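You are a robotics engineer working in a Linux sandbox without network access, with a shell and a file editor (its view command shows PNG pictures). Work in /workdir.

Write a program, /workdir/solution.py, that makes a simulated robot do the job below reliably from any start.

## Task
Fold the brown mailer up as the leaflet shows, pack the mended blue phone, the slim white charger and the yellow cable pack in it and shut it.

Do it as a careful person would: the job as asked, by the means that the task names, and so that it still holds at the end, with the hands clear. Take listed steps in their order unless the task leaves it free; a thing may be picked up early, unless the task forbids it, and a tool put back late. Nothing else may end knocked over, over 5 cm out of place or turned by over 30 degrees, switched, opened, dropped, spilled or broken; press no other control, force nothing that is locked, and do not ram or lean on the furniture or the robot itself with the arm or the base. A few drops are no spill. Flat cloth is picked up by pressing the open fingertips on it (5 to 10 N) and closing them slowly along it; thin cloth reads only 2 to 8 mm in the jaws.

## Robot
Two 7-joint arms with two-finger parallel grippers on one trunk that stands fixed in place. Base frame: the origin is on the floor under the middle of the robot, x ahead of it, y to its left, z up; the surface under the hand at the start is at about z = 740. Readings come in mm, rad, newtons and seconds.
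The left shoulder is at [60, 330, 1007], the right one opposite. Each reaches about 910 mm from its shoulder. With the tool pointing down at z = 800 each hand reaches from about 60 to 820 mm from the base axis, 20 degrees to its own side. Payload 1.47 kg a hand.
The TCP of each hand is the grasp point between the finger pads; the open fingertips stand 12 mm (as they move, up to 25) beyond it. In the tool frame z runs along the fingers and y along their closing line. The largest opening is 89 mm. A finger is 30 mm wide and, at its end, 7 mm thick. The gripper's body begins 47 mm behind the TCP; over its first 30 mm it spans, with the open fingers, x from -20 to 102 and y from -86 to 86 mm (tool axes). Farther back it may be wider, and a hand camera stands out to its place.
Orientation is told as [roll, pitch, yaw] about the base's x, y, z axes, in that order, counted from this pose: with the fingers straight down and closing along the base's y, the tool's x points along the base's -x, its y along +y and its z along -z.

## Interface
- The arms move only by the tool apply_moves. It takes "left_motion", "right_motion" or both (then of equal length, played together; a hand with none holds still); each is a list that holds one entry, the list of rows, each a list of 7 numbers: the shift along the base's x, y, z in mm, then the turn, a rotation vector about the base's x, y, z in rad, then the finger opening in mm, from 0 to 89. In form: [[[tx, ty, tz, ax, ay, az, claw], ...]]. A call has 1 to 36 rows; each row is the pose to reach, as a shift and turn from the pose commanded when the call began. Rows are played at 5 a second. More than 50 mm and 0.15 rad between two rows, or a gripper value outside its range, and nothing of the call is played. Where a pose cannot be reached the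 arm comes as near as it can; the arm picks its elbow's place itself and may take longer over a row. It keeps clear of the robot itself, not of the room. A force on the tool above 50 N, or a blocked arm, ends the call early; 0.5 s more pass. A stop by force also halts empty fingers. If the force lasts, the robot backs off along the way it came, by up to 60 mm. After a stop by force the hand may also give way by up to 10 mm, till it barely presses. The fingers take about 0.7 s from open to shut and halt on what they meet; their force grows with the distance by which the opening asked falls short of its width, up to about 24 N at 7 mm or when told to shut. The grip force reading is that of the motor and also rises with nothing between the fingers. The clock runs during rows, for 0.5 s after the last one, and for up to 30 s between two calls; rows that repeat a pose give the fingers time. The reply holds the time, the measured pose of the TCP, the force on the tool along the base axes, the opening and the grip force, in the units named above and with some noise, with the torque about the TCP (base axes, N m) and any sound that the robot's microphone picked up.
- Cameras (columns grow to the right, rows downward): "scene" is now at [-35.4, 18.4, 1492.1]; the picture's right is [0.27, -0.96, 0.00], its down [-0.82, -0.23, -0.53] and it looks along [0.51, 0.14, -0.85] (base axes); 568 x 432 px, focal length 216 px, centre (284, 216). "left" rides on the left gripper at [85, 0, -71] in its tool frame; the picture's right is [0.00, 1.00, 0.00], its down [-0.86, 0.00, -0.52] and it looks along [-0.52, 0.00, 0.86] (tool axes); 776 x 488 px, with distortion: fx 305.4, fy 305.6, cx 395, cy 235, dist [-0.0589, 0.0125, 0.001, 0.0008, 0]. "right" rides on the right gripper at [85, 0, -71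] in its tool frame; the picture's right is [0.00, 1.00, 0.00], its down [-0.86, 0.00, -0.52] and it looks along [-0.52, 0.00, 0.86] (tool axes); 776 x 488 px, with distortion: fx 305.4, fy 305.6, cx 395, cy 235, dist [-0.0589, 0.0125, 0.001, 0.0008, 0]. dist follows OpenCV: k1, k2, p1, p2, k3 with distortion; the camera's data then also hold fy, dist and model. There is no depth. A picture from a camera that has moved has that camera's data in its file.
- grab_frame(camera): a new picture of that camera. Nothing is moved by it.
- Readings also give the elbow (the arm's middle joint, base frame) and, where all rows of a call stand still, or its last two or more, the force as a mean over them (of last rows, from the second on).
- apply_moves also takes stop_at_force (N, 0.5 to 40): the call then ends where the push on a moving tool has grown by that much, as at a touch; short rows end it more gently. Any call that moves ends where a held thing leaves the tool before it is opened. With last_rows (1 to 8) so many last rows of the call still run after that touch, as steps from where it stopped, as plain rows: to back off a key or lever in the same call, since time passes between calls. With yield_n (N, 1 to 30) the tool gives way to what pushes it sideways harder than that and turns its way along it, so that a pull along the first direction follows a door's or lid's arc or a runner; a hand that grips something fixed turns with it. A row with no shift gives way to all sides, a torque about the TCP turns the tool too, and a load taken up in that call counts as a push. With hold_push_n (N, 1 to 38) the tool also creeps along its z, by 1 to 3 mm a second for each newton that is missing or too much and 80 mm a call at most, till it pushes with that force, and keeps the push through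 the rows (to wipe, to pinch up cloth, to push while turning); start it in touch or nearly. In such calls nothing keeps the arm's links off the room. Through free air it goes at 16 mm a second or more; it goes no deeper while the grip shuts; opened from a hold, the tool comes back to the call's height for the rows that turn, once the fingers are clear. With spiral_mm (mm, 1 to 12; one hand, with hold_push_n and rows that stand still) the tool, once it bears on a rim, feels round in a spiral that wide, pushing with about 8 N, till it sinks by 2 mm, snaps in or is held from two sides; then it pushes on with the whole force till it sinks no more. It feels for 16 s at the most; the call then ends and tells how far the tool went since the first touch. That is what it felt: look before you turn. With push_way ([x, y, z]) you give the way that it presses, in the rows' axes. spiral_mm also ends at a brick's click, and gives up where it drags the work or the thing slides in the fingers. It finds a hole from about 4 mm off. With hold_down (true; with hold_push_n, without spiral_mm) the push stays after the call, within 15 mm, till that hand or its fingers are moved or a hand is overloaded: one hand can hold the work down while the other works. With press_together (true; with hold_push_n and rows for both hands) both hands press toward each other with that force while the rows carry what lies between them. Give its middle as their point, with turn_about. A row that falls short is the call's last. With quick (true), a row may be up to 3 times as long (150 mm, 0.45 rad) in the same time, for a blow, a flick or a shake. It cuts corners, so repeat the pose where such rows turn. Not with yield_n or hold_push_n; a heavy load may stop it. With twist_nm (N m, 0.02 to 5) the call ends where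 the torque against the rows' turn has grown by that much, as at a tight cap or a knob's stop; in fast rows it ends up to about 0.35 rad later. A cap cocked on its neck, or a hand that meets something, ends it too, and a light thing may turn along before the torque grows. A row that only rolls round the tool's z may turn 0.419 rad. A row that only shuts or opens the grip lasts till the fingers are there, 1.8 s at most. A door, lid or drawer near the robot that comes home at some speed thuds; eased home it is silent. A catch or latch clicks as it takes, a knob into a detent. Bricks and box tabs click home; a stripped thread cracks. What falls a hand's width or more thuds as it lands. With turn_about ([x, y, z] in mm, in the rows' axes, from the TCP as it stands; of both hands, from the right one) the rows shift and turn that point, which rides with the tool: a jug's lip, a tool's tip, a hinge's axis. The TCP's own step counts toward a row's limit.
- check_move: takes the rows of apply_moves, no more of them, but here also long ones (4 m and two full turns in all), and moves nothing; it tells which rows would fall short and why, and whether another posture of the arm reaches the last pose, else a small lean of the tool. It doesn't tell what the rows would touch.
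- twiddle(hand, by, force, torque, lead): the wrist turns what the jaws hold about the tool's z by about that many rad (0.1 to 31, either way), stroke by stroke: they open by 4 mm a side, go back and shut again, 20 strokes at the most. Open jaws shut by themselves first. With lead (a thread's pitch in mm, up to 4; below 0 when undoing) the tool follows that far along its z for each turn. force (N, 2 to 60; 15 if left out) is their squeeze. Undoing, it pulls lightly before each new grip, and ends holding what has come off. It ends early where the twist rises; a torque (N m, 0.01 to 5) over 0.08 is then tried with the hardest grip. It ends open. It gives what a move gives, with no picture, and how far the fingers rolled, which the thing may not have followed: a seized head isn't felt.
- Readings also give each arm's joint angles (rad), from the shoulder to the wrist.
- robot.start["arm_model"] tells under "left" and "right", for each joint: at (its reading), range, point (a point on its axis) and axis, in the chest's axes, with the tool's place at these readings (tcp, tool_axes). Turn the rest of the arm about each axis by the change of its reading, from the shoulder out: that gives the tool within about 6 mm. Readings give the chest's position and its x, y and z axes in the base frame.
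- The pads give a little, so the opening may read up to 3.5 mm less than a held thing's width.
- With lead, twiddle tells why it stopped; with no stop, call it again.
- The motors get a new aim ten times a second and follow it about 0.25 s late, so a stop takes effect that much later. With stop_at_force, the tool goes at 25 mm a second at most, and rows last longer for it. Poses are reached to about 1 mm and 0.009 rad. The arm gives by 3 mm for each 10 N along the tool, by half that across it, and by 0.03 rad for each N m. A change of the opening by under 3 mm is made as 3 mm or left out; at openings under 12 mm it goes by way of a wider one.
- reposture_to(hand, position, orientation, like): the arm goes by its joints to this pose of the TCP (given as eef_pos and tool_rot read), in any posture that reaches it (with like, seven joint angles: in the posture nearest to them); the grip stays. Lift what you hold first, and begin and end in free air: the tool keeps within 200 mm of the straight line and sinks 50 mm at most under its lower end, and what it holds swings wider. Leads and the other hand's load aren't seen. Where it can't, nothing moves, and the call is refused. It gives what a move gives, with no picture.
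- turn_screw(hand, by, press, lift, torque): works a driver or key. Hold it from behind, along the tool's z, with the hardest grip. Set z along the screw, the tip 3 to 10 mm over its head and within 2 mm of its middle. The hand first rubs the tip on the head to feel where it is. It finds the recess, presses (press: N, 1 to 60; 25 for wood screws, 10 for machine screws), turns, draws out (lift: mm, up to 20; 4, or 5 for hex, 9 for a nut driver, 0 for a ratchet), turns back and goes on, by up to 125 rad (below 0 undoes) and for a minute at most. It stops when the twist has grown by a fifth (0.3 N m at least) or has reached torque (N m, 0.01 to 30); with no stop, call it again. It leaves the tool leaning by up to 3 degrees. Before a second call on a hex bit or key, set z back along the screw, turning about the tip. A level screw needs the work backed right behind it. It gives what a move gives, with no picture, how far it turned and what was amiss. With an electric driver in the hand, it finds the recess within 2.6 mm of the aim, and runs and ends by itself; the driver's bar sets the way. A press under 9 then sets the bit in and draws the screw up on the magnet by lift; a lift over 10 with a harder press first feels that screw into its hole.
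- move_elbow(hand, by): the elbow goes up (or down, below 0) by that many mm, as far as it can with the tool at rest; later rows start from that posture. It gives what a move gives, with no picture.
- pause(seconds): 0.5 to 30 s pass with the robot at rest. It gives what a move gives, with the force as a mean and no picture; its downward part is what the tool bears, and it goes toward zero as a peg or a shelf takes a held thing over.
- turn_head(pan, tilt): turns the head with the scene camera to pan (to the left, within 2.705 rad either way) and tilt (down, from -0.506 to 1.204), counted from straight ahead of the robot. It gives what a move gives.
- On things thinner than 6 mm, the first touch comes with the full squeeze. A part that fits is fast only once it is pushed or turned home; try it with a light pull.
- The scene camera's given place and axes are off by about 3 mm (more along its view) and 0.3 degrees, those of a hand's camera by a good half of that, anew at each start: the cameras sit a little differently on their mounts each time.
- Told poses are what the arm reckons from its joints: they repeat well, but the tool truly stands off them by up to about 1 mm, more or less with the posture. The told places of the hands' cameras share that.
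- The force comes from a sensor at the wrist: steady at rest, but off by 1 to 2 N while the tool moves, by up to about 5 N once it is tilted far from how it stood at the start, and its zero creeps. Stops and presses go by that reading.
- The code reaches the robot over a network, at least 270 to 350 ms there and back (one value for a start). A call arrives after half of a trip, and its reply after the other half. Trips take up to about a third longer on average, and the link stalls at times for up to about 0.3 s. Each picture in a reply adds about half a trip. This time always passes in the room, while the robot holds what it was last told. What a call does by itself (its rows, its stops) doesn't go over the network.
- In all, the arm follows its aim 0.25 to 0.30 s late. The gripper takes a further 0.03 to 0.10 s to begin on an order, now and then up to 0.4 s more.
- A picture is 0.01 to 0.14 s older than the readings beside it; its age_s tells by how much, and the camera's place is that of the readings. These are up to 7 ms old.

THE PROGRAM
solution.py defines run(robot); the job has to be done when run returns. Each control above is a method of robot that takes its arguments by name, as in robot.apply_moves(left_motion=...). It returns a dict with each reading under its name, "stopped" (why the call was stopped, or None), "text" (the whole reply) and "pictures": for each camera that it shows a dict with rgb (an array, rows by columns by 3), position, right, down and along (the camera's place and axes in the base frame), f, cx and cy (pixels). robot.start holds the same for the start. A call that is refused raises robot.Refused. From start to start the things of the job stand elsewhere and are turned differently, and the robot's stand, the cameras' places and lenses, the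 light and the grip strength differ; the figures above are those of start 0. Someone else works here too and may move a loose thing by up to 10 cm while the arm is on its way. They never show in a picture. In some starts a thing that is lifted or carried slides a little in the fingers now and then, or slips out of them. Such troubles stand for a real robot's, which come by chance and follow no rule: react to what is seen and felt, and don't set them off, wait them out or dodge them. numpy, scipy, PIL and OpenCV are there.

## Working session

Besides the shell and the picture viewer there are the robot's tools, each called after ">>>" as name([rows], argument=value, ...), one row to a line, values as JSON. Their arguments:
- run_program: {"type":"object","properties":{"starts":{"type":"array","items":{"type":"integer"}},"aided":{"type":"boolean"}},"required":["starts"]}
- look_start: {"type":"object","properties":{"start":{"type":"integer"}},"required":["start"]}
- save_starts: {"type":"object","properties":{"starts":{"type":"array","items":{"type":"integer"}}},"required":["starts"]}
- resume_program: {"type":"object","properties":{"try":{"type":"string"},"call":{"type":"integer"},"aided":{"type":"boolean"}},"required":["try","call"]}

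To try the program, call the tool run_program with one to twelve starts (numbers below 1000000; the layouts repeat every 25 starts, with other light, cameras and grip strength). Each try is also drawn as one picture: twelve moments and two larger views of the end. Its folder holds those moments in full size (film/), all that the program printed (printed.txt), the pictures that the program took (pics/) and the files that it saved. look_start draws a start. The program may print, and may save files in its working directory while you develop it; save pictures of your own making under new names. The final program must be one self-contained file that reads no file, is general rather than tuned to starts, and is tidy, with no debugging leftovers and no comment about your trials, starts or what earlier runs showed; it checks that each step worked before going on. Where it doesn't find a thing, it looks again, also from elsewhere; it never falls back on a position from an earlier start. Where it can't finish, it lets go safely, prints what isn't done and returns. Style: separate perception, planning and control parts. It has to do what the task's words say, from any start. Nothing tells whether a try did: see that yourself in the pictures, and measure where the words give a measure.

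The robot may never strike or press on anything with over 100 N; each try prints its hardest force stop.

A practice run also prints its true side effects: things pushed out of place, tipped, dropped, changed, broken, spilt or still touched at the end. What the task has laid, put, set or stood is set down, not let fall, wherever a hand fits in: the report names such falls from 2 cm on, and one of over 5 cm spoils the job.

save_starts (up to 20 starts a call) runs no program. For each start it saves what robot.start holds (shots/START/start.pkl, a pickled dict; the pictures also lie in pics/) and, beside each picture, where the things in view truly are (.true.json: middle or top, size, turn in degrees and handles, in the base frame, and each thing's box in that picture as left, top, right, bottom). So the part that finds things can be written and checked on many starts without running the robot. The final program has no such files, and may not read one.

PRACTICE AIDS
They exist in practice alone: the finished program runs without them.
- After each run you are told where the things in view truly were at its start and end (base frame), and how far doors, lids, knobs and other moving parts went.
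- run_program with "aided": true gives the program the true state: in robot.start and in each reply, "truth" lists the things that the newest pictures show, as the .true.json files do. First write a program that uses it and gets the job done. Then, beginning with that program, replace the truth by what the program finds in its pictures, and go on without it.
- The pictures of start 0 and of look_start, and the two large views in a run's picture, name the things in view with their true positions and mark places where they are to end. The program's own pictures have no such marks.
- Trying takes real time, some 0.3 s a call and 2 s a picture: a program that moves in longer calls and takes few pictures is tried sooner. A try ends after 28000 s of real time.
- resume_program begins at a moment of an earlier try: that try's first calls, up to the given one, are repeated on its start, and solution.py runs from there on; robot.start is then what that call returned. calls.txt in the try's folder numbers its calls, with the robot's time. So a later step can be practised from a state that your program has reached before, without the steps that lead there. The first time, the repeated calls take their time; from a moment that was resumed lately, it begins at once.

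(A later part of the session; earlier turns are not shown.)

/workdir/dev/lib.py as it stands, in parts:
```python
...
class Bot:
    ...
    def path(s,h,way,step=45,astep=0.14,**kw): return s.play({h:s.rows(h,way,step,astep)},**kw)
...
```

View /workdir/runs/076_start52/film.png

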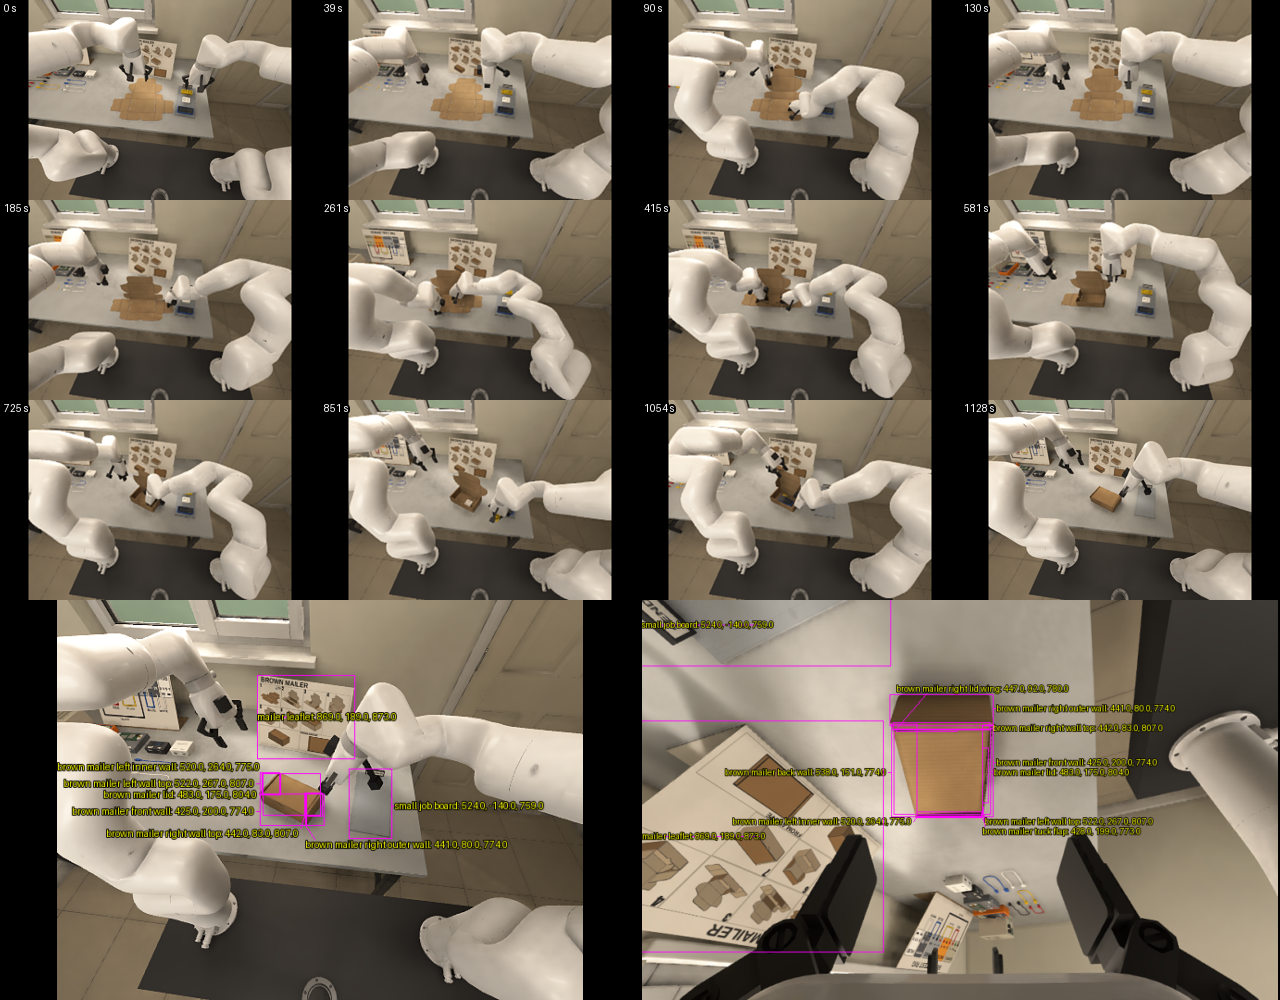

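```bash
cd /workdir && for s in 52 54 57; do ls runs/076_start$s/pics/*.png | sed 's/.*\///' | tail -22 | tr '\n' ' '; echo; done
cat > /tmp/m76.py <<'E'
import glob,os,sys
from PIL import Image, ImageDraw
def pics(s): return sorted(glob.glob(f'/workdir/runs/076_start{s}/pics/*.png'))
p=pics(54)[-16:]
W,H=388,244
im=Image.new('RGB',(4*W,4*H))
for i,f in enumerate(p):
    t=Image.open(f).convert('RGB').resize((W,H)); ImageDraw.Draw(t).text((4,4),os.path.basename(f),fill=(255,255,0))
    im.paste(t,((i%4)*W,(i//4)*H))
im.save('/tmp/m76a.png')
E
./py /tmp/m76.py
```

```text
378_left.png 382_right.png 384_right.png 386_right.png 394_left.png 400_right.png 404_right.png 408_right.png 413_right.png 424_left.png 425_left.png 428_left.png 432_left.png 444_right.png 447_left.png 450_left.png 454_left.png 465_left.png 466_left.png 484_left.png 485_right.png 486_scene.png 
370_right.png 374_right.png 376_right.png 378_right.png 386_left.png 392_right.png 396_right.png 400_right.png 404_right.png 416_left.png 417_left.png 420_left.png 424_left.png 436_right.png 439_left.png 442_left.png 446_left.png 457_left.png 458_left.png 477_left.png 478_right.png 479_scene.png 
365_left.png 369_right.png 371_right.png 373_right.png 380_left.png 387_right.png 391_right.png 395_right.png 399_right.png 411_left.png 412_left.png 415_left.png 419_left.png 431_right.png 434_left.png 437_left.png 441_left.png 451_left.png 452_left.png 470_left.png 471_right.png 472_scene.png 
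```

View /tmp/m76a.png

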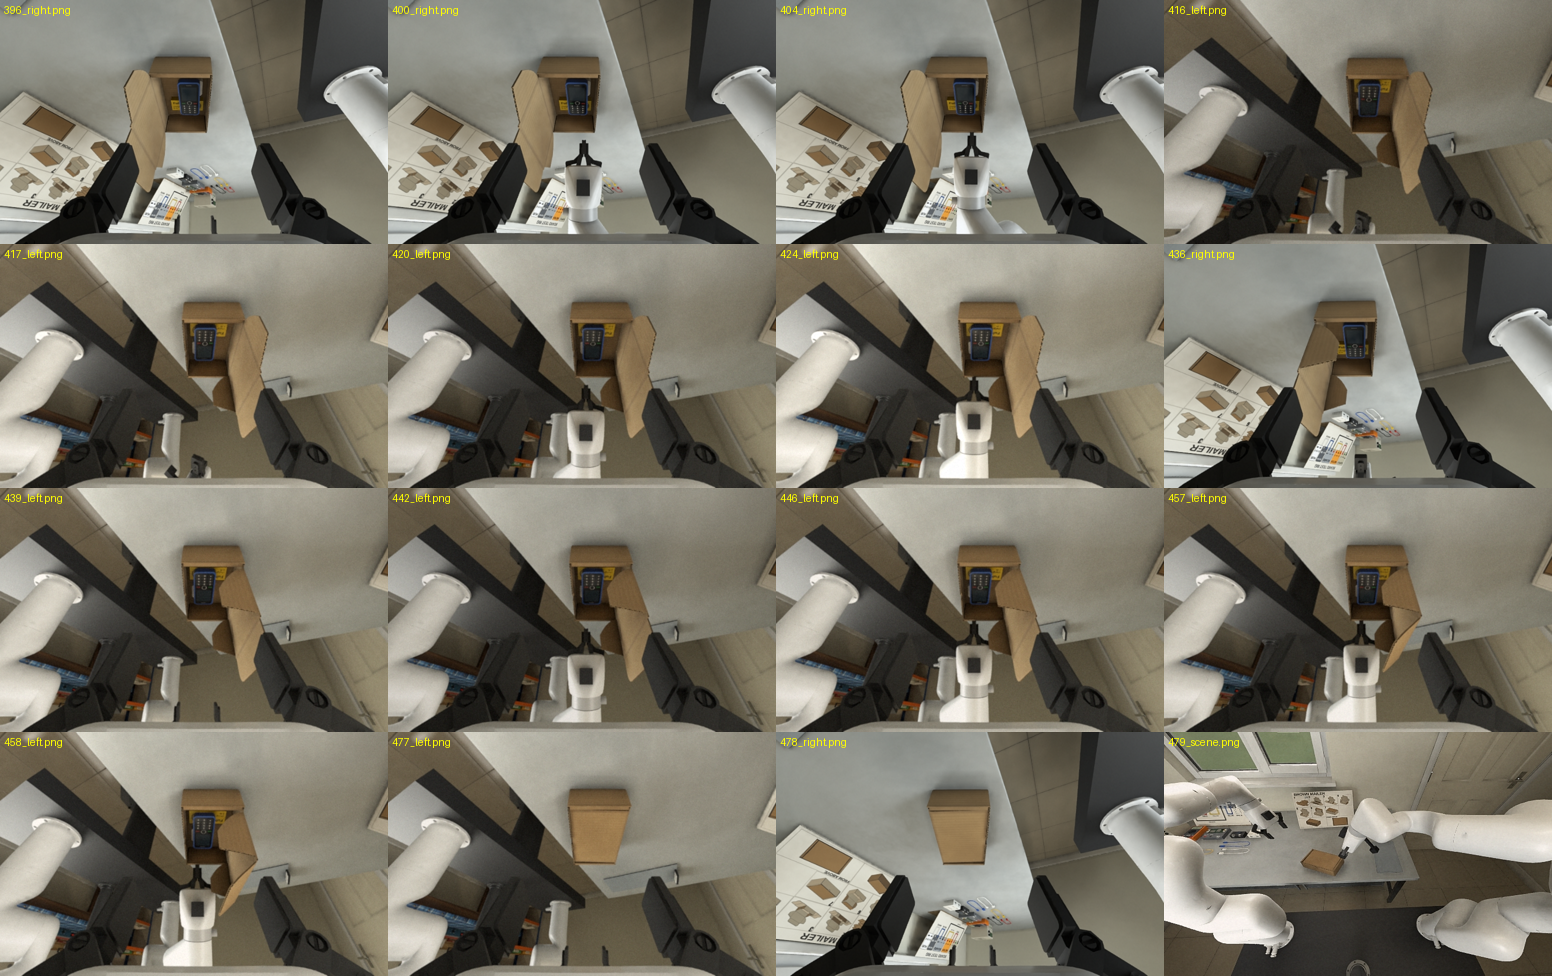

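```bash
cd /workdir && cat > /tmp/m76.py <<'E'
import glob,os,sys
from PIL import Image, ImageDraw
def pics(s): return sorted(glob.glob(f'/workdir/runs/076_start{s}/pics/*.png'))
p=pics(54)[-36:-16]
W,H=310,195
im=Image.new('RGB',(5*W,4*H))
for i,f in enumerate(p):
    t=Image.open(f).convert('RGB').resize((W,H)); ImageDraw.Draw(t).text((4,4),os.path.basename(f),fill=(255,255,0))
    im.paste(t,((i%5)*W,(i//5)*H))
im.save('/tmp/m76a.png')
for s in range(52,64): print(s,' '.join(os.path.basename(f)[:-4].replace('_left','L').replace('_right','R') for f in pics(s)[-40:]))
E
./py /tmp/m76.py
```

```text
52 271L 309L 316L 320R 322R 324R 333L 339R 341L 345R 348R 350R 353L 357R 359R 361R 370L 376R 378L 382R 384R 386R 394L 400R 404R 408R 413R 424L 425L 428L 432L 444R 447L 450L 454L 465L 466L 484L 485R 486_scene
53 269L 307L 314L 318R 320R 322R 331L 335R 337R 339R 348L 354R 356L 360R 362R 364R 373L 379R 381L 385R 387R 390R 397L 403R 407R 412R 416R 427L 428L 431L 436L 447R 450L 453L 458L 468L 469L 488L 489R 490_scene
54 260L 264L 268L 269L 308L 315L 319R 321R 323R 332L 338R 340L 344R 347R 349R 357L 364R 366L 370R 374R 376R 378R 386L 392R 396R 400R 404R 416L 417L 420L 424L 436R 439L 442L 446L 457L 458L 477L 478R 479_scene
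55 258L 259L 263L 267L 268L 306L 313L 317R 319R 321R 330L 336R 338L 343R 345R 347R 355L 362R 364L 368R 370R 372R 379L 386R 390R 394R 398R 410L 411L 414L 418L 430R 433L 436L 440L 451L 452L 470L 471R 472_scene
56 258L 259L 263L 267L 268L 305L 312L 316R 318R 320R 329L 335R 337L 342R 344R 346R 354L 361R 363L 367R 369R 371R 379L 386R 390R 394R 398R 410L 411L 414L 418L 430R 433L 436L 440L 451L 452L 470L 471R 472_scene
57 259L 260L 264L 268L 269L 307L 314L 318R 320R 322R 331L 337R 339L 344R 346R 348R 356L 363R 365L 369R 371R 373R 380L 387R 391R 395R 399R 411L 412L 415L 419L 431R 434L 437L 441L 451L 452L 470L 471R 472_scene
58 259L 260L 264L 268L 269L 307L 314L 318R 320R 322R 331L 337R 339L 344R 346R 348R 356L 363R 365L 369R 371R 373R 380L 387R 391R 395R 399R 411L 412L 415L 419L 431R 434L 437L 441L 452L 453L 471L 472R 473_scene
59 259L 260L 264L 268L 269L 308L 315L 319R 321R 323R 332L 338R 340L 345R 347R 349R 357L 364R 366L 370R 372R 374R 381L 388R 392R 396R 400R 412L 413L 416L 420L 432R 435L 438L 442L 453L 454L 472L 473R 474_scene
60 258L 259L 263L 267L 268L 306L 313L 317R 319R 321R 330L 336R 338L 343R 345R 347R 355L 362R 364L 368R 370R 372R 380L 387R 391R 395R 399R 411L 412L 415L 419L 431R 434L 437L 441L 452L 453L 472L 473R 474_scene
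61 259L 260L 264L 268L 269L 308L 315L 320R 322R 324R 332L 339R 341L 345R 347R 349R 358L 364R 366L 370R 372R 374R 382L 388R 392R 396R 401R 412L 413L 416L 420L 432R 435L 438L 442L 453L 454L 473L 474R 475_scene
62 257L 258L 262L 266L 267L 306L 313L 317R 319R 321R 330L 336R 338L 343R 345R 347R 355L 362R 364L 368R 370R 372R 379L 386R 390R 394R 398R 410L 411L 414L 418L 430R 433L 436L 440L 450L 451L 469L 470R 471_scene
63 258L 259L 263L 267L 268L 306L 313L 317R 319R 322R 330L 336R 338L 343R 345R 347R 355L 362R 364L 368R 370R 372R 380L 386R 390R 394R 398R 410L 411L 414L 418L 430R 433L 436L 440L 451L 452L 470L 471R 472_scene
```

View /tmp/m76a.png

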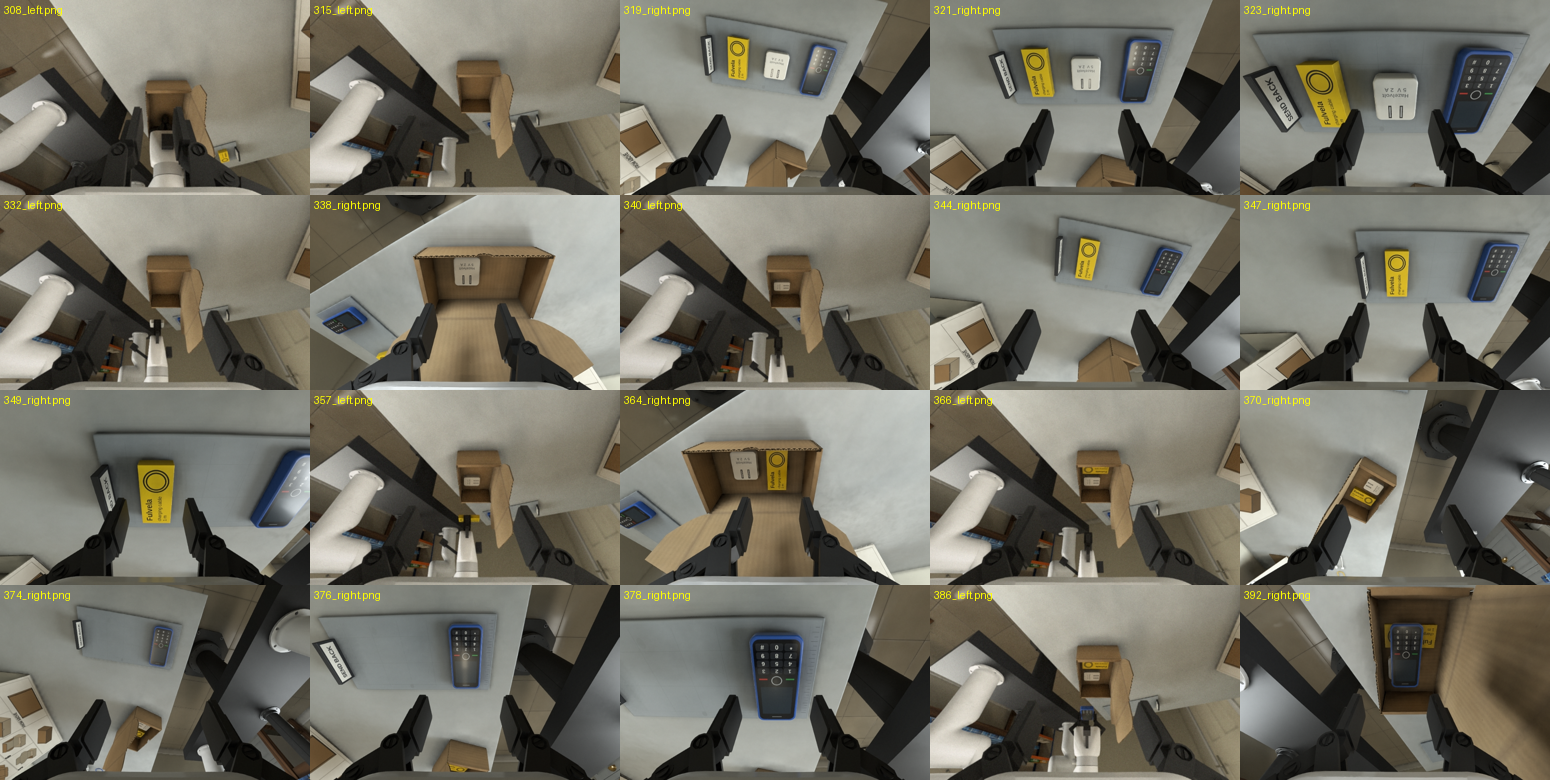

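```bash
cd /workdir && cat > /tmp/m76.py <<'E'
import glob,os,sys
from PIL import Image, ImageDraw
def pics(s): return sorted(glob.glob(f'/workdir/runs/076_start{s}/pics/*.png'))
W,H=260,210
im=Image.new('RGB',(6*W,6*H))
for k,s in enumerate(range(52,64)):
    p=pics(s)
    i=-19
    while 'right' in p[i]: i-=1
    sel=[(p[i-1],(150,30,590,386)),(p[-16],(250,70,510,280)),(p[-2],(250,70,510,280))]
    for j,(f,c) in enumerate(sel):
        t=Image.open(f).convert('RGB').crop(c).resize((W,H)); ImageDraw.Draw(t).text((4,4),f'{s} '+os.path.basename(f),fill=(255,255,0))
        im.paste(t,(((k%2)*3+j)*W,(k//2)*H))
im.save('/tmp/m76b.png')
E
./py /tmp/m76.py
```

```text
(no output)
```

View /tmp/m76b.png

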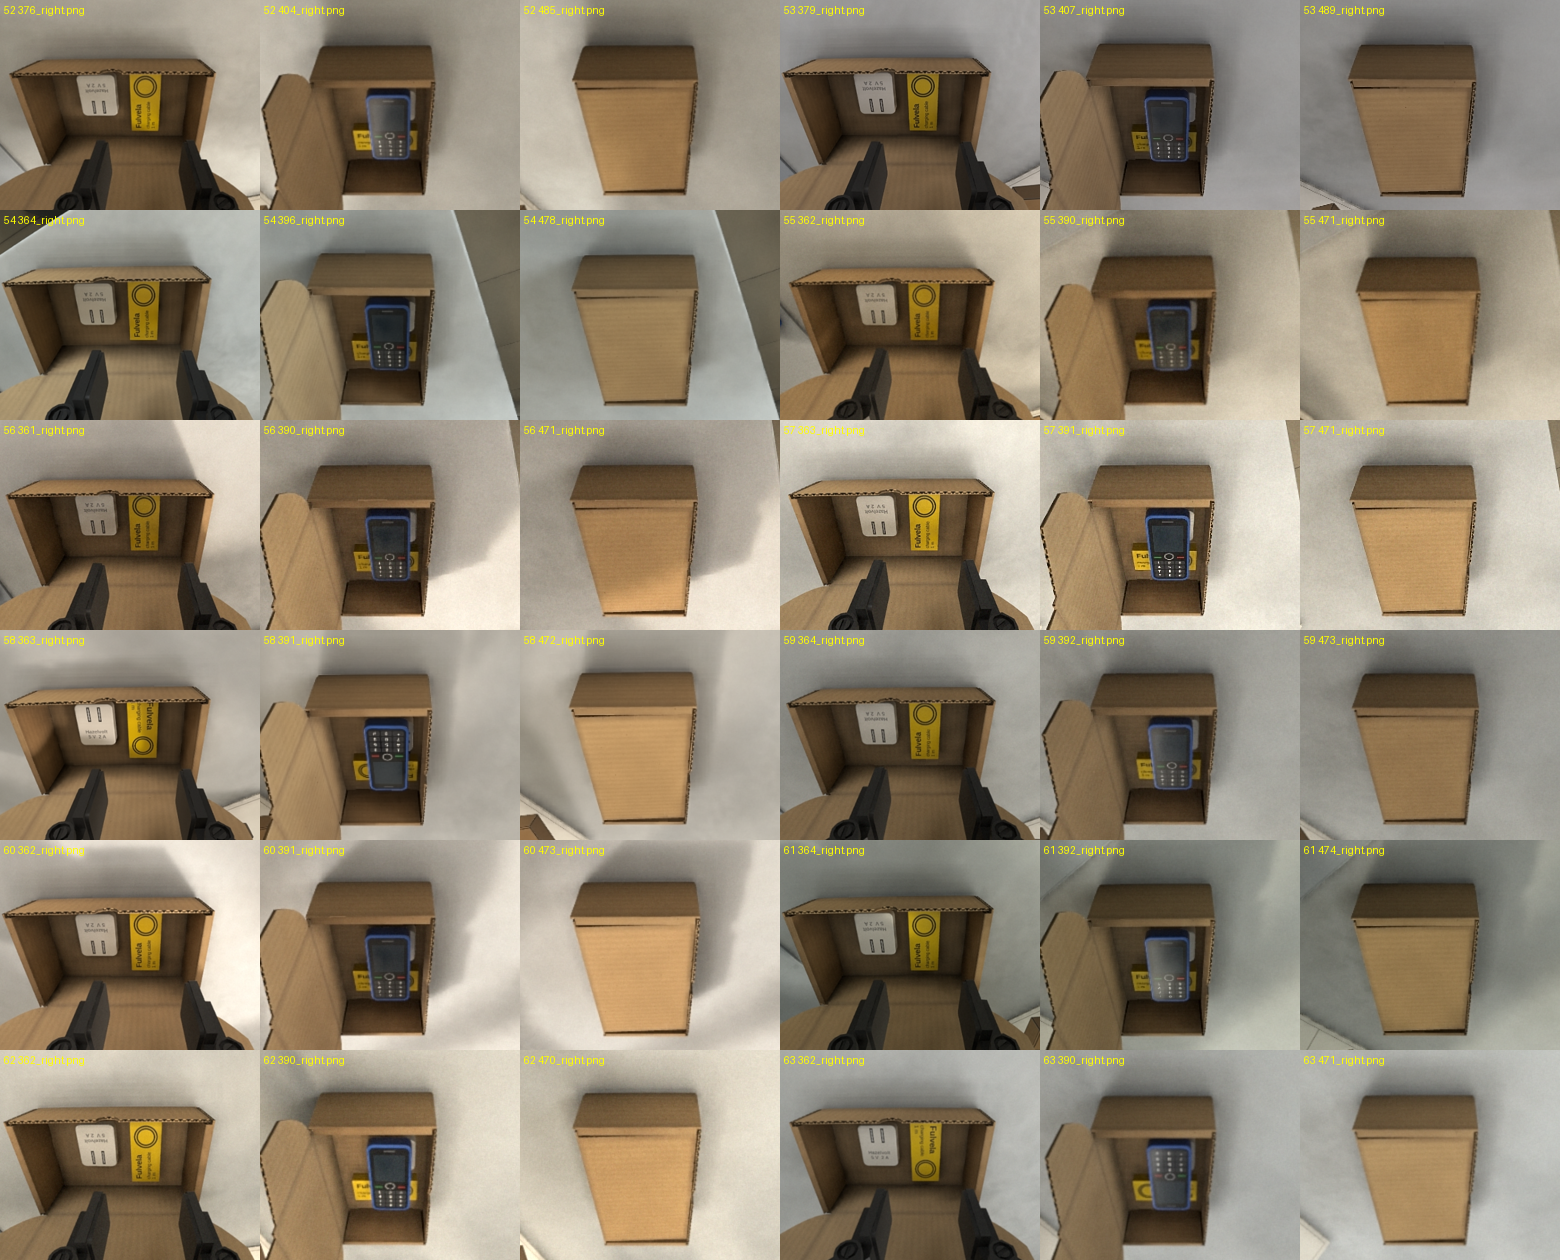

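>>> run_program(starts=[64,65,66,67,68,69,70,71,72,73,74,75])

```text
start 64: the program ran to its end; ended at 1092 s after 421 calls; force stops 0; side effects: none; picture: runs/077_start64/film.png
truly, at the start (base frame, mm): brown mailer middle [375.0, 297.0, 741.0], turned -125.0 degrees; mended blue phone middle [327.0, -118.0, 754.0], turned 12.0 degrees; brown mailer inside top [378.0, 294.0, 743.0], turned -125.0 degrees; slim white charger middle [420.0, -98.0, 754.0], turned 12.0 degrees; yellow cable pack middle [503.0, -79.0, 754.0], turned -78.0 degrees; small job board middle [424.0, -97.0, 759.0], turned -78.0 degrees; brown mailer right lid wing middle [462.0, 94.0, 741.0], turned to 0.0 degrees (shut 90.0, open 0.0); brown mailer back wall middle [452.0, 243.0, 741.0], turned to -0.0 degrees (shut 90.0, open 0.0); brown mailer front wall middle [298.0, 350.0, 741.0], turned to 0.0 degrees (shut 90.0, open 0.0); brown mailer right outer wall middle [297.0, 185.0, 741.0], turned to 0.0 degrees (shut 90.0, open 0.0); brown mailer right back ear middle [378.0, 139.0, 741.0], turned to 0.0 degrees (shut 90.0, open 0.0); brown mailer right front ear middle [226.0, 245.0, 741.0], turned to -0.0 degrees (shut 90.0, open 0.0); brown mailer left outer wall middle [453.0, 408.0, 741.0], turned to 0.0 degrees (shut 90.0, open 0.0); brown mailer right wall top middle [277.0, 156.0, 741.0], turned to 0.0 degrees (shut 90.0, open 0.0); brown mailer left back ear middle [524.0, 348.0, 741.0], turned to 0.0 degrees (shut 90.0, open 0.0); brown mailer left front ear middle [372.0, 454.0, 741.0], turned to -0.0 degrees (shut 90.0, open 0.0)
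truly, at the end (base frame, mm): brown mailer left wall top middle [520.0, 267.0, 807.0], turned to 83.0 degrees (shut 90.0, open 0.0); brown mailer right wall top middle [439.0, 84.0, 807.0], turned to 82.7 degrees (shut 90.0, open 0.0); brown mailer left lid wing middle [517.0, 257.0, 780.0], turned to 94.8 degrees (shut 90.0, open 0.0); brown mailer right lid wing middle [444.0, 92.0, 780.0], turned to 93.2 degrees (shut 90.0, open 0.0); brown mailer left outer wall middle [522.0, 270.0, 774.0], turned to 89.6 degrees (shut 90.0, open 0.0); brown mailer right outer wall middle [438.0, 81.0, 774.0], turned to 89.6 degrees (shut 90.0, open 0.0); brown mailer left inner wall middle [519.0, 264.0, 775.0], turned to 96.3 degrees (shut 90.0, open 0.0); brown mailer right inner wall middle [441.0, 87.0, 775.0], turned to 96.6 degrees (shut 90.0, open 0.0); brown mailer lid middle [480.0, 175.0, 804.0], turned to 91.5 degrees (shut 90.0, open 0.0); small job board middle [424.0, -97.0, 759.0], turned -78.0 degrees; brown mailer front wall middle [423.0, 200.0, 774.0], turned to 89.3 degrees (shut 90.0, open 0.0); brown mailer tuck flap middle [426.0, 199.0, 773.0], turned to 88.1 degrees (shut 90.0, open 0.0); brown mailer back wall middle [536.0, 151.0, 774.0], turned to 90.7 degrees (shut 90.0, open 0.0); mailer leaflet middle [820.0, 376.0, 873.0], turned -71.0 degrees
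truly, parts that move: brown mailer right lid wing turns from 90 (shut) to 0 (open) degrees: 0 at the start, 0 to 162.1 on the way, 93.2 at the end; brown mailer back wall turns from 90 (shut) to 0 (open) degrees: -0 at the start, -0 to 148 on the way, 90.7 at the end; brown mailer front wall turns from 90 (shut) to 0 (open) degrees: 0 at the start, 0 to 148.2 on the way, 89.3 at the end; brown mailer right outer wall turns from 90 (shut) to 0 (open) degrees: 0 at the start, -0.1 to 90.4 on the way, 89.6 at the end; brown mailer right back ear turns from 90 (shut) to 0 (open) degrees: 0 at the start, -27.8 to 152.5 on the way, 89.6 at the end; brown mailer right front ear turns from 90 (shut) to 0 (open) degrees: -0 at the start, -27.8 to 156.3 on the way, 89.5 at the end; brown mailer left outer wall turns from 90 (shut) to 0 (open) degrees: 0 at the start, 0 to 90.4 on the way, 89.6 at the end; brown mailer right wall top turns from 90 (shut) to 0 (open) degrees: 0 at the start, -1 to 99.6 on the way, 82.7 at the end
The mailer is packed and shut.

start 65: the program ran to its end; ended at 1110 s after 434 calls; force stops 0; side effects: none; picture: runs/077_start65/film.png
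truly, at the start (base frame, mm): brown mailer middle [374.0, 223.0, 741.0], turned -84.0 degrees; mended blue phone middle [599.0, -138.0, 754.0], turned 170.0 degrees; brown mailer inside top [378.0, 223.0, 743.0], turned -84.0 degrees; slim white charger middle [506.0, -122.0, 754.0], turned 170.0 degrees; yellow cable pack middle [422.0, -107.0, 754.0], turned 80.0 degrees; brown mailer back wall middle [467.0, 233.0, 741.0], turned to -0.0 degrees (shut 90.0, open 0.0); brown mailer right back ear middle [480.0, 106.0, 741.0], turned to 0.0 degrees (shut 90.0, open 0.0); brown mailer right outer wall middle [388.0, 87.0, 741.0], turned to 0.0 degrees (shut 90.0, open 0.0); brown mailer front wall middle [280.0, 212.0, 741.0], turned to 0.0 degrees (shut 90.0, open 0.0); brown mailer lid middle [559.0, 243.0, 741.0], turned to -0.0 degrees (shut 90.0, open 0.0); brown mailer right wall top middle [392.0, 52.0, 741.0], turned to 0.0 degrees (shut 90.0, open 0.0); brown mailer left back ear middle [452.0, 359.0, 741.0], turned to 0.0 degrees (shut 90.0, open 0.0); brown mailer left outer wall middle [359.0, 358.0, 741.0], turned to 0.0 degrees (shut 90.0, open 0.0); brown mailer right front ear middle [295.0, 86.0, 741.0], turned to -0.0 degrees (shut 90.0, open 0.0); brown mailer right lid wing middle [572.0, 127.0, 741.0], turned to 0.0 degrees (shut 90.0, open 0.0); brown mailer right inner wall middle [396.0, 17.0, 741.0], turned to 0.0 degrees (shut 90.0, open 0.0)
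truly, at the end (base frame, mm): brown mailer left wall top middle [522.0, 267.0, 807.0], turned to 82.9 degrees (shut 90.0, open 0.0); brown mailer right wall top middle [441.0, 83.0, 807.0], turned to 81.5 degrees (shut 90.0, open 0.0); brown mailer left lid wing middle [518.0, 257.0, 780.0], turned to 95.3 degrees (shut 90.0, open 0.0); brown mailer right lid wing middle [446.0, 92.0, 780.0], turned to 94.9 degrees (shut 90.0, open 0.0); brown mailer left outer wall middle [523.0, 270.0, 774.0], turned to 89.6 degrees (shut 90.0, open 0.0); brown mailer right outer wall middle [440.0, 80.0, 774.0], turned to 89.6 degrees (shut 90.0, open 0.0); brown mailer left inner wall middle [520.0, 263.0, 775.0], turned to 96.4 degrees (shut 90.0, open 0.0); brown mailer right inner wall middle [443.0, 87.0, 776.0], turned to 97.8 degrees (shut 90.0, open 0.0); brown mailer lid middle [482.0, 175.0, 804.0], turned to 91.5 degrees (shut 90.0, open 0.0); brown mailer front wall middle [425.0, 200.0, 774.0], turned to 89.3 degrees (shut 90.0, open 0.0); brown mailer tuck flap middle [428.0, 199.0, 773.0], turned to 88.1 degrees (shut 90.0, open 0.0); brown mailer back wall middle [537.0, 150.0, 774.0], turned to 90.7 degrees (shut 90.0, open 0.0); small job board middle [501.0, -121.0, 759.0], turned 80.0 degrees; mailer leaflet middle [895.0, 267.0, 873.0], turned -73.0 degrees
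truly, parts that move: brown mailer back wall turns from 90 (shut) to 0 (open) degrees: -0 at the start, -0 to 147.9 on the way, 90.7 at the end; brown mailer right back ear turns from 90 (shut) to 0 (open) degrees: 0 at the start, -27.8 to 152.7 on the way, 89.6 at the end; brown mailer right outer wall turns from 90 (shut) to 0 (open) degrees: 0 at the start, -0.3 to 90.4 on the way, 89.6 at the end; brown mailer front wall turns from 90 (shut) to 0 (open) degrees: 0 at the start, 0 to 147.8 on the way, 89.3 at the end; brown mailer lid turns from 90 (shut) to 0 (open) degrees: -0 at the start, -3.6 to 91.5 on the way, 91.5 at the end; brown mailer right wall top turns from 90 (shut) to 0 (open) degrees: 0 at the start, -0.7 to 99.6 on the way, 81.5 at the end; brown mailer left back ear turns from 90 (shut) to 0 (open) degrees: 0 at the start, -27.8 to 153.8 on the way, 89.6 at the end; brown mailer left outer wall turns from 90 (shut) to 0 (open) degrees: 0 at the start, 0 to 90.4 on the way, 89.6 at the end
Could not pack the charger: the charger has moved
The mailer is packed and shut.

start 66: the program ran to its end; ended at 1076 s after 417 calls; force stops 0; side effects: none; picture: runs/077_start66/film.png
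truly, at the start (base frame, mm): brown mailer middle [477.0, 239.0, 741.0], turned -115.0 degrees; mended blue phone middle [651.0, -155.0, 754.0], turned -176.0 degrees; brown mailer inside top [481.0, 238.0, 743.0], turned -115.0 degrees; slim white charger middle [556.0, -160.0, 754.0], turned -176.0 degrees; yellow cable pack middle [471.0, -166.0, 754.0], turned 94.0 degrees; brown mailer back wall middle [563.0, 200.0, 741.0], turned to -0.0 degrees (shut 90.0, open 0.0); brown mailer right outer wall middle [420.0, 116.0, 741.0], turned to 0.0 degrees (shut 90.0, open 0.0); brown mailer right back ear middle [508.0, 85.0, 741.0], turned to 0.0 degrees (shut 90.0, open 0.0); brown mailer front wall middle [392.0, 279.0, 741.0], turned to 0.0 degrees (shut 90.0, open 0.0); small job board middle [551.0, -161.0, 759.0], turned 94.0 degrees; brown mailer right wall top middle [405.0, 84.0, 741.0], turned to 0.0 degrees (shut 90.0, open 0.0); brown mailer lid middle [646.0, 161.0, 741.0], turned to 0.0 degrees (shut 90.0, open 0.0); brown mailer right front ear middle [339.0, 163.0, 741.0], turned to -0.0 degrees (shut 90.0, open 0.0); brown mailer left outer wall middle [534.0, 363.0, 741.0], turned to 0.0 degrees (shut 90.0, open 0.0); brown mailer left back ear middle [615.0, 316.0, 741.0], turned to 0.0 degrees (shut 90.0, open 0.0); brown mailer right lid wing middle [598.0, 55.0, 741.0], turned to 0.0 degrees (shut 90.0, open 0.0)
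truly, at the end (base frame, mm): brown mailer left wall top middle [522.0, 267.0, 807.0], turned to 81.0 degrees (shut 90.0, open 0.0); brown mailer right wall top middle [442.0, 84.0, 807.0], turned to 82.8 degrees (shut 90.0, open 0.0); brown mailer left lid wing middle [519.0, 258.0, 780.0], turned to 95.3 degrees (shut 90.0, open 0.0); brown mailer left outer wall middle [524.0, 270.0, 774.0], turned to 89.6 degrees (shut 90.0, open 0.0); brown mailer right lid wing middle [446.0, 93.0, 780.0], turned to 93.8 degrees (shut 90.0, open 0.0); brown mailer left inner wall middle [521.0, 264.0, 776.0], turned to 98.3 degrees (shut 90.0, open 0.0); brown mailer right outer wall middle [440.0, 81.0, 774.0], turned to 89.6 degrees (shut 90.0, open 0.0); brown mailer right inner wall middle [443.0, 88.0, 775.0], turned to 96.6 degrees (shut 90.0, open 0.0); brown mailer lid middle [483.0, 175.0, 804.0], turned to 91.5 degrees (shut 90.0, open 0.0); brown mailer front wall middle [425.0, 201.0, 774.0], turned to 89.3 degrees (shut 90.0, open 0.0); brown mailer tuck flap middle [428.0, 199.0, 773.0], turned to 88.1 degrees (shut 90.0, open 0.0); brown mailer back wall middle [538.0, 151.0, 774.0], turned to 90.7 degrees (shut 90.0, open 0.0); small job board middle [551.0, -161.0, 759.0], turned 94.0 degrees
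truly, parts that move: brown mailer back wall turns from 90 (shut) to 0 (open) degrees: -0 at the start, -0 to 148.1 on the way, 90.7 at the end; brown mailer right outer wall turns from 90 (shut) to 0 (open) degrees: 0 at the start, -0.3 to 90.4 on the way, 89.6 at the end; brown mailer right back ear turns from 90 (shut) to 0 (open) degrees: 0 at the start, -27.9 to 152.9 on the way, 89.6 at the end; brown mailer front wall turns from 90 (shut) to 0 (open) degrees: 0 at the start, 0 to 148.1 on the way, 89.3 at the end; brown mailer right wall top turns from 90 (shut) to 0 (open) degrees: 0 at the start, -0.7 to 99.5 on the way, 82.8 at the end; brown mailer lid turns from 90 (shut) to 0 (open) degrees: 0 at the start, -3.9 to 91.5 on the way, 91.5 at the end; brown mailer right front ear turns from 90 (shut) to 0 (open) degrees: -0 at the start, -27.8 to 155.6 on the way, 89.5 at the end; brown mailer left outer wall turns from 90 (shut) to 0 (open) degrees: 0 at the start, 0 to 90.4 on the way, 89.6 at the end
The mailer is packed and shut.

start 67: the program ran to its end; ended at 1050 s after 416 calls; force stops 0; side effects: none; picture: runs/077_start67/film.png
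truly, at the start (base frame, mm): brown mailer middle [459.0, 187.0, 741.0], turned -69.0 degrees; mended blue phone middle [720.0, -127.0, 754.0], turned -150.0 degrees; brown mailer inside top [462.0, 189.0, 743.0], turned -69.0 degrees; slim white charger middle [637.0, -174.0, 754.0], turned -150.0 degrees; yellow cable pack middle [563.0, -216.0, 754.0], turned 120.0 degrees; brown mailer back wall middle [547.0, 221.0, 741.0], turned to -0.0 degrees (shut 90.0, open 0.0); brown mailer left back ear middle [500.0, 339.0, 741.0], turned to 0.0 degrees (shut 90.0, open 0.0); brown mailer left outer wall middle [410.0, 314.0, 741.0], turned to 0.0 degrees (shut 90.0, open 0.0); brown mailer front wall middle [371.0, 154.0, 741.0], turned to 0.0 degrees (shut 90.0, open 0.0); brown mailer left wall top middle [398.0, 348.0, 741.0], turned to 0.0 degrees (shut 90.0, open 0.0); brown mailer lid middle [633.0, 253.0, 741.0], turned to 0.0 degrees (shut 90.0, open 0.0); brown mailer right back ear middle [591.0, 101.0, 741.0], turned to 0.0 degrees (shut 90.0, open 0.0); brown mailer left front ear middle [327.0, 273.0, 741.0], turned to -0.0 degrees (shut 90.0, open 0.0); brown mailer right outer wall middle [507.0, 60.0, 741.0], turned to 0.0 degrees (shut 90.0, open 0.0); brown mailer left lid wing middle [593.0, 362.0, 741.0], turned to 0.0 degrees (shut 90.0, open 0.0); brown mailer left inner wall middle [385.0, 381.0, 741.0], turned to 0.0 degrees (shut 90.0, open 0.0)
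truly, at the end (base frame, mm): brown mailer right wall top middle [441.0, 83.0, 807.0], turned to 81.9 degrees (shut 90.0, open 0.0); brown mailer left wall top middle [525.0, 265.0, 807.0], turned to 81.0 degrees (shut 90.0, open 0.0); brown mailer right lid wing middle [446.0, 92.0, 780.0], turned to 93.4 degrees (shut 90.0, open 0.0); brown mailer left lid wing middle [522.0, 256.0, 780.0], turned to 93.3 degrees (shut 90.0, open 0.0); brown mailer right outer wall middle [440.0, 80.0, 774.0], turned to 89.6 degrees (shut 90.0, open 0.0); brown mailer right inner wall middle [443.0, 87.0, 775.0], turned to 97.4 degrees (shut 90.0, open 0.0); brown mailer left outer wall middle [527.0, 268.0, 774.0], turned to 89.6 degrees (shut 90.0, open 0.0); brown mailer left inner wall middle [524.0, 262.0, 776.0], turned to 98.2 degrees (shut 90.0, open 0.0); brown mailer lid middle [484.0, 174.0, 804.0], turned to 91.5 degrees (shut 90.0, open 0.0); brown mailer front wall middle [427.0, 200.0, 774.0], turned to 89.3 degrees (shut 90.0, open 0.0); brown mailer tuck flap middle [430.0, 199.0, 773.0], turned to 88.1 degrees (shut 90.0, open 0.0); brown mailer back wall middle [539.0, 149.0, 774.0], turned to 90.7 degrees (shut 90.0, open 0.0); small job board middle [633.0, -176.0, 759.0], turned 120.0 degrees
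truly, parts that move: brown mailer back wall turns from 90 (shut) to 0 (open) degrees: -0 at the start, -0 to 148 on the way, 90.7 at the end; brown mailer left back ear turns from 90 (shut) to 0 (open) degrees: 0 at the start, -27.8 to 155.4 on the way, 89.5 at the end; brown mailer left outer wall turns from 90 (shut) to 0 (open) degrees: 0 at the start, 0 to 90.4 on the way, 89.6 at the end; brown mailer front wall turns from 90 (shut) to 0 (open) degrees: 0 at the start, 0 to 147.5 on the way, 89.3 at the end; brown mailer left wall top turns from 90 (shut) to 0 (open) degrees: 0 at the start, 0 to 98.9 on the way, 81 at the end; brown mailer lid turns from 90 (shut) to 0 (open) degrees: 0 at the start, -3.5 to 91.5 on the way, 91.5 at the end; brown mailer right back ear turns from 90 (shut) to 0 (open) degrees: 0 at the start, -27.8 to 153.6 on the way, 89.6 at the end; brown mailer left front ear turns from 90 (shut) to 0 (open) degrees: -0 at the start, -26.9 to 153.6 on the way, 89.6 at the end
The mailer is packed and shut.

start 68: the program ran to its end; ended at 1121 s after 434 calls; force stops 0; side effects: none; picture: runs/077_start68/film.png
truly, at the start (base frame, mm): brown mailer middle [415.0, 277.0, 741.0], turned -103.0 degrees; mended blue phone middle [381.0, -130.0, 754.0], turned -5.0 degrees; brown mailer inside top [419.0, 277.0, 743.0], turned -103.0 degrees; slim white charger middle [475.0, -139.0, 754.0], turned -5.0 degrees; yellow cable pack middle [560.0, -147.0, 754.0], turned -95.0 degrees; brown mailer front wall middle [324.0, 298.0, 741.0], turned to 0.0 degrees (shut 90.0, open 0.0); brown mailer right outer wall middle [385.0, 145.0, 741.0], turned to 0.0 degrees (shut 90.0, open 0.0); brown mailer back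 wall middle [507.0, 256.0, 741.0], turned to -0.0 degrees (shut 90.0, open 0.0); small job board middle [480.0, -139.0, 759.0], turned -95.0 degrees; brown mailer right front ear middle [296.0, 174.0, 741.0], turned to -0.0 degrees (shut 90.0, open 0.0); brown mailer right wall top middle [377.0, 110.0, 741.0], turned to 0.0 degrees (shut 90.0, open 0.0); brown mailer right back ear middle [477.0, 133.0, 741.0], turned to 0.0 degrees (shut 90.0, open 0.0); brown mailer left outer wall middle [446.0, 410.0, 741.0], turned to 0.0 degrees (shut 90.0, open 0.0); brown mailer right inner wall middle [369.0, 76.0, 741.0], turned to 0.0 degrees (shut 90.0, open 0.0); brown mailer left front ear middle [353.0, 422.0, 741.0], turned to -0.0 degrees (shut 90.0, open 0.0); brown mailer left back ear middle [534.0, 381.0, 741.0], turned to 0.0 degrees (shut 90.0, open 0.0)
truly, at the end (base frame, mm): brown mailer left wall top middle [521.0, 267.0, 807.0], turned to 83.0 degrees (shut 90.0, open 0.0); brown mailer right wall top middle [442.0, 83.0, 807.0], turned to 83.2 degrees (shut 90.0, open 0.0); brown mailer left lid wing middle [518.0, 257.0, 780.0], turned to 95.8 degrees (shut 90.0, open 0.0); brown mailer left outer wall middle [522.0, 270.0, 774.0], turned to 89.6 degrees (shut 90.0, open 0.0); brown mailer left inner wall middle [519.0, 263.0, 775.0], turned to 96.3 degrees (shut 90.0, open 0.0); brown mailer right lid wing middle [447.0, 91.0, 780.0], turned to 93.7 degrees (shut 90.0, open 0.0); brown mailer right outer wall middle [441.0, 80.0, 774.0], turned to 89.6 degrees (shut 90.0, open 0.0); brown mailer right inner wall middle [444.0, 86.0, 775.0], turned to 96.1 degrees (shut 90.0, open 0.0); brown mailer lid middle [482.0, 174.0, 804.0], turned to 91.5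 degrees (shut 90.0, open 0.0); brown mailer front wall middle [425.0, 199.0, 774.0], turned to 89.3 degrees (shut 90.0, open 0.0); brown mailer tuck flap middle [428.0, 198.0, 773.0], turned to 88.1 degrees (shut 90.0, open 0.0); brown mailer back wall middle [538.0, 151.0, 774.0], turned to 90.7 degrees (shut 90.0, open 0.0); small job board middle [480.0, -139.0, 759.0], turned -95.0 degrees; mailer leaflet middle [924.0, 300.0, 873.0], turned -94.0 degrees
truly, parts that move: brown mailer front wall turns from 90 (shut) to 0 (open) degrees: 0 at the start, 0 to 147.5 on the way, 89.3 at the end; brown mailer right outer wall turns from 90 (shut) to 0 (open) degrees: 0 at the start, -0.2 to 90.4 on the way, 89.6 at the end; brown mailer back wall turns from 90 (shut) to 0 (open) degrees: -0 at the start, -0 to 147.9 on the way, 90.7 at the end; brown mailer right front ear turns from 90 (shut) to 0 (open) degrees: -0 at the start, -26.9 to 155.1 on the way, 89.5 at the end; brown mailer right wall top turns from 90 (shut) to 0 (open) degrees: 0 at the start, -0.6 to 98.6 on the way, 83.2 at the end; brown mailer right back ear turns from 90 (shut) to 0 (open) degrees: 0 at the start, -27.8 to 152.9 on the way, 89.6 at the end; brown mailer left outer wall turns from 90 (shut) to 0 (open) degrees: 0 at the start, 0 to 90.4 on the way, 89.6 at the end; brown mailer right inner wall turns from 90 (shut) to 0 (open) degrees: 0 at the start, -3.1 to 109.1 on the way, 96.1 at the end
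Could not pack the phone: the item slipped out of the fingers
The mailer is packed and shut.

start 69: the program ran to its end; ended at 1055 s after 416 calls; force stops 0; side effects: none; picture: runs/077_start69/film.png
truly, at the start (base frame, mm): brown mailer middle [421.0, 146.0, 741.0], turned -115.0 degrees; mended blue phone middle [580.0, -199.0, 754.0], turned 178.0 degrees; brown mailer inside top [425.0, 145.0, 743.0], turned -115.0 degrees; slim white charger middle [485.0, -196.0, 754.0], turned 178.0 degrees; yellow cable pack middle [400.0, -192.0, 754.0], turned 88.0 degrees; small job board middle [480.0, -196.0, 759.0], turned 88.0 degrees; brown mailer right outer wall middle [364.0, 23.0, 741.0], turned to 0.0 degrees (shut 90.0, open 0.0); brown mailer front wall middle [336.0, 185.0, 741.0], turned to 0.0 degrees (shut 90.0, open 0.0); brown mailer right front ear middle [284.0, 69.0, 741.0], turned to -0.0 degrees (shut 90.0, open 0.0); brown mailer right wall top middle [349.0, -10.0, 741.0], turned to 0.0 degrees (shut 90.0, open 0.0); brown mailer back wall middle [507.0, 107.0, 741.0], turned to -0.0 degrees (shut 90.0, open 0.0); brown mailer right back ear middle [452.0, -8.0, 741.0], turned to 0.0 degrees (shut 90.0, open 0.0); brown mailer right inner wall middle [335.0, -42.0, 741.0], turned to 0.0 degrees (shut 90.0, open 0.0); brown mailer left outer wall middle [478.0, 270.0, 741.0], turned to 0.0 degrees (shut 90.0, open 0.0); brown mailer left front ear middle [390.0, 301.0, 741.0], turned to -0.0 degrees (shut 90.0, open 0.0); brown mailer right lid wing middle [543.0, -37.0, 741.0], turned to 0.0 degrees (shut 90.0, open 0.0)
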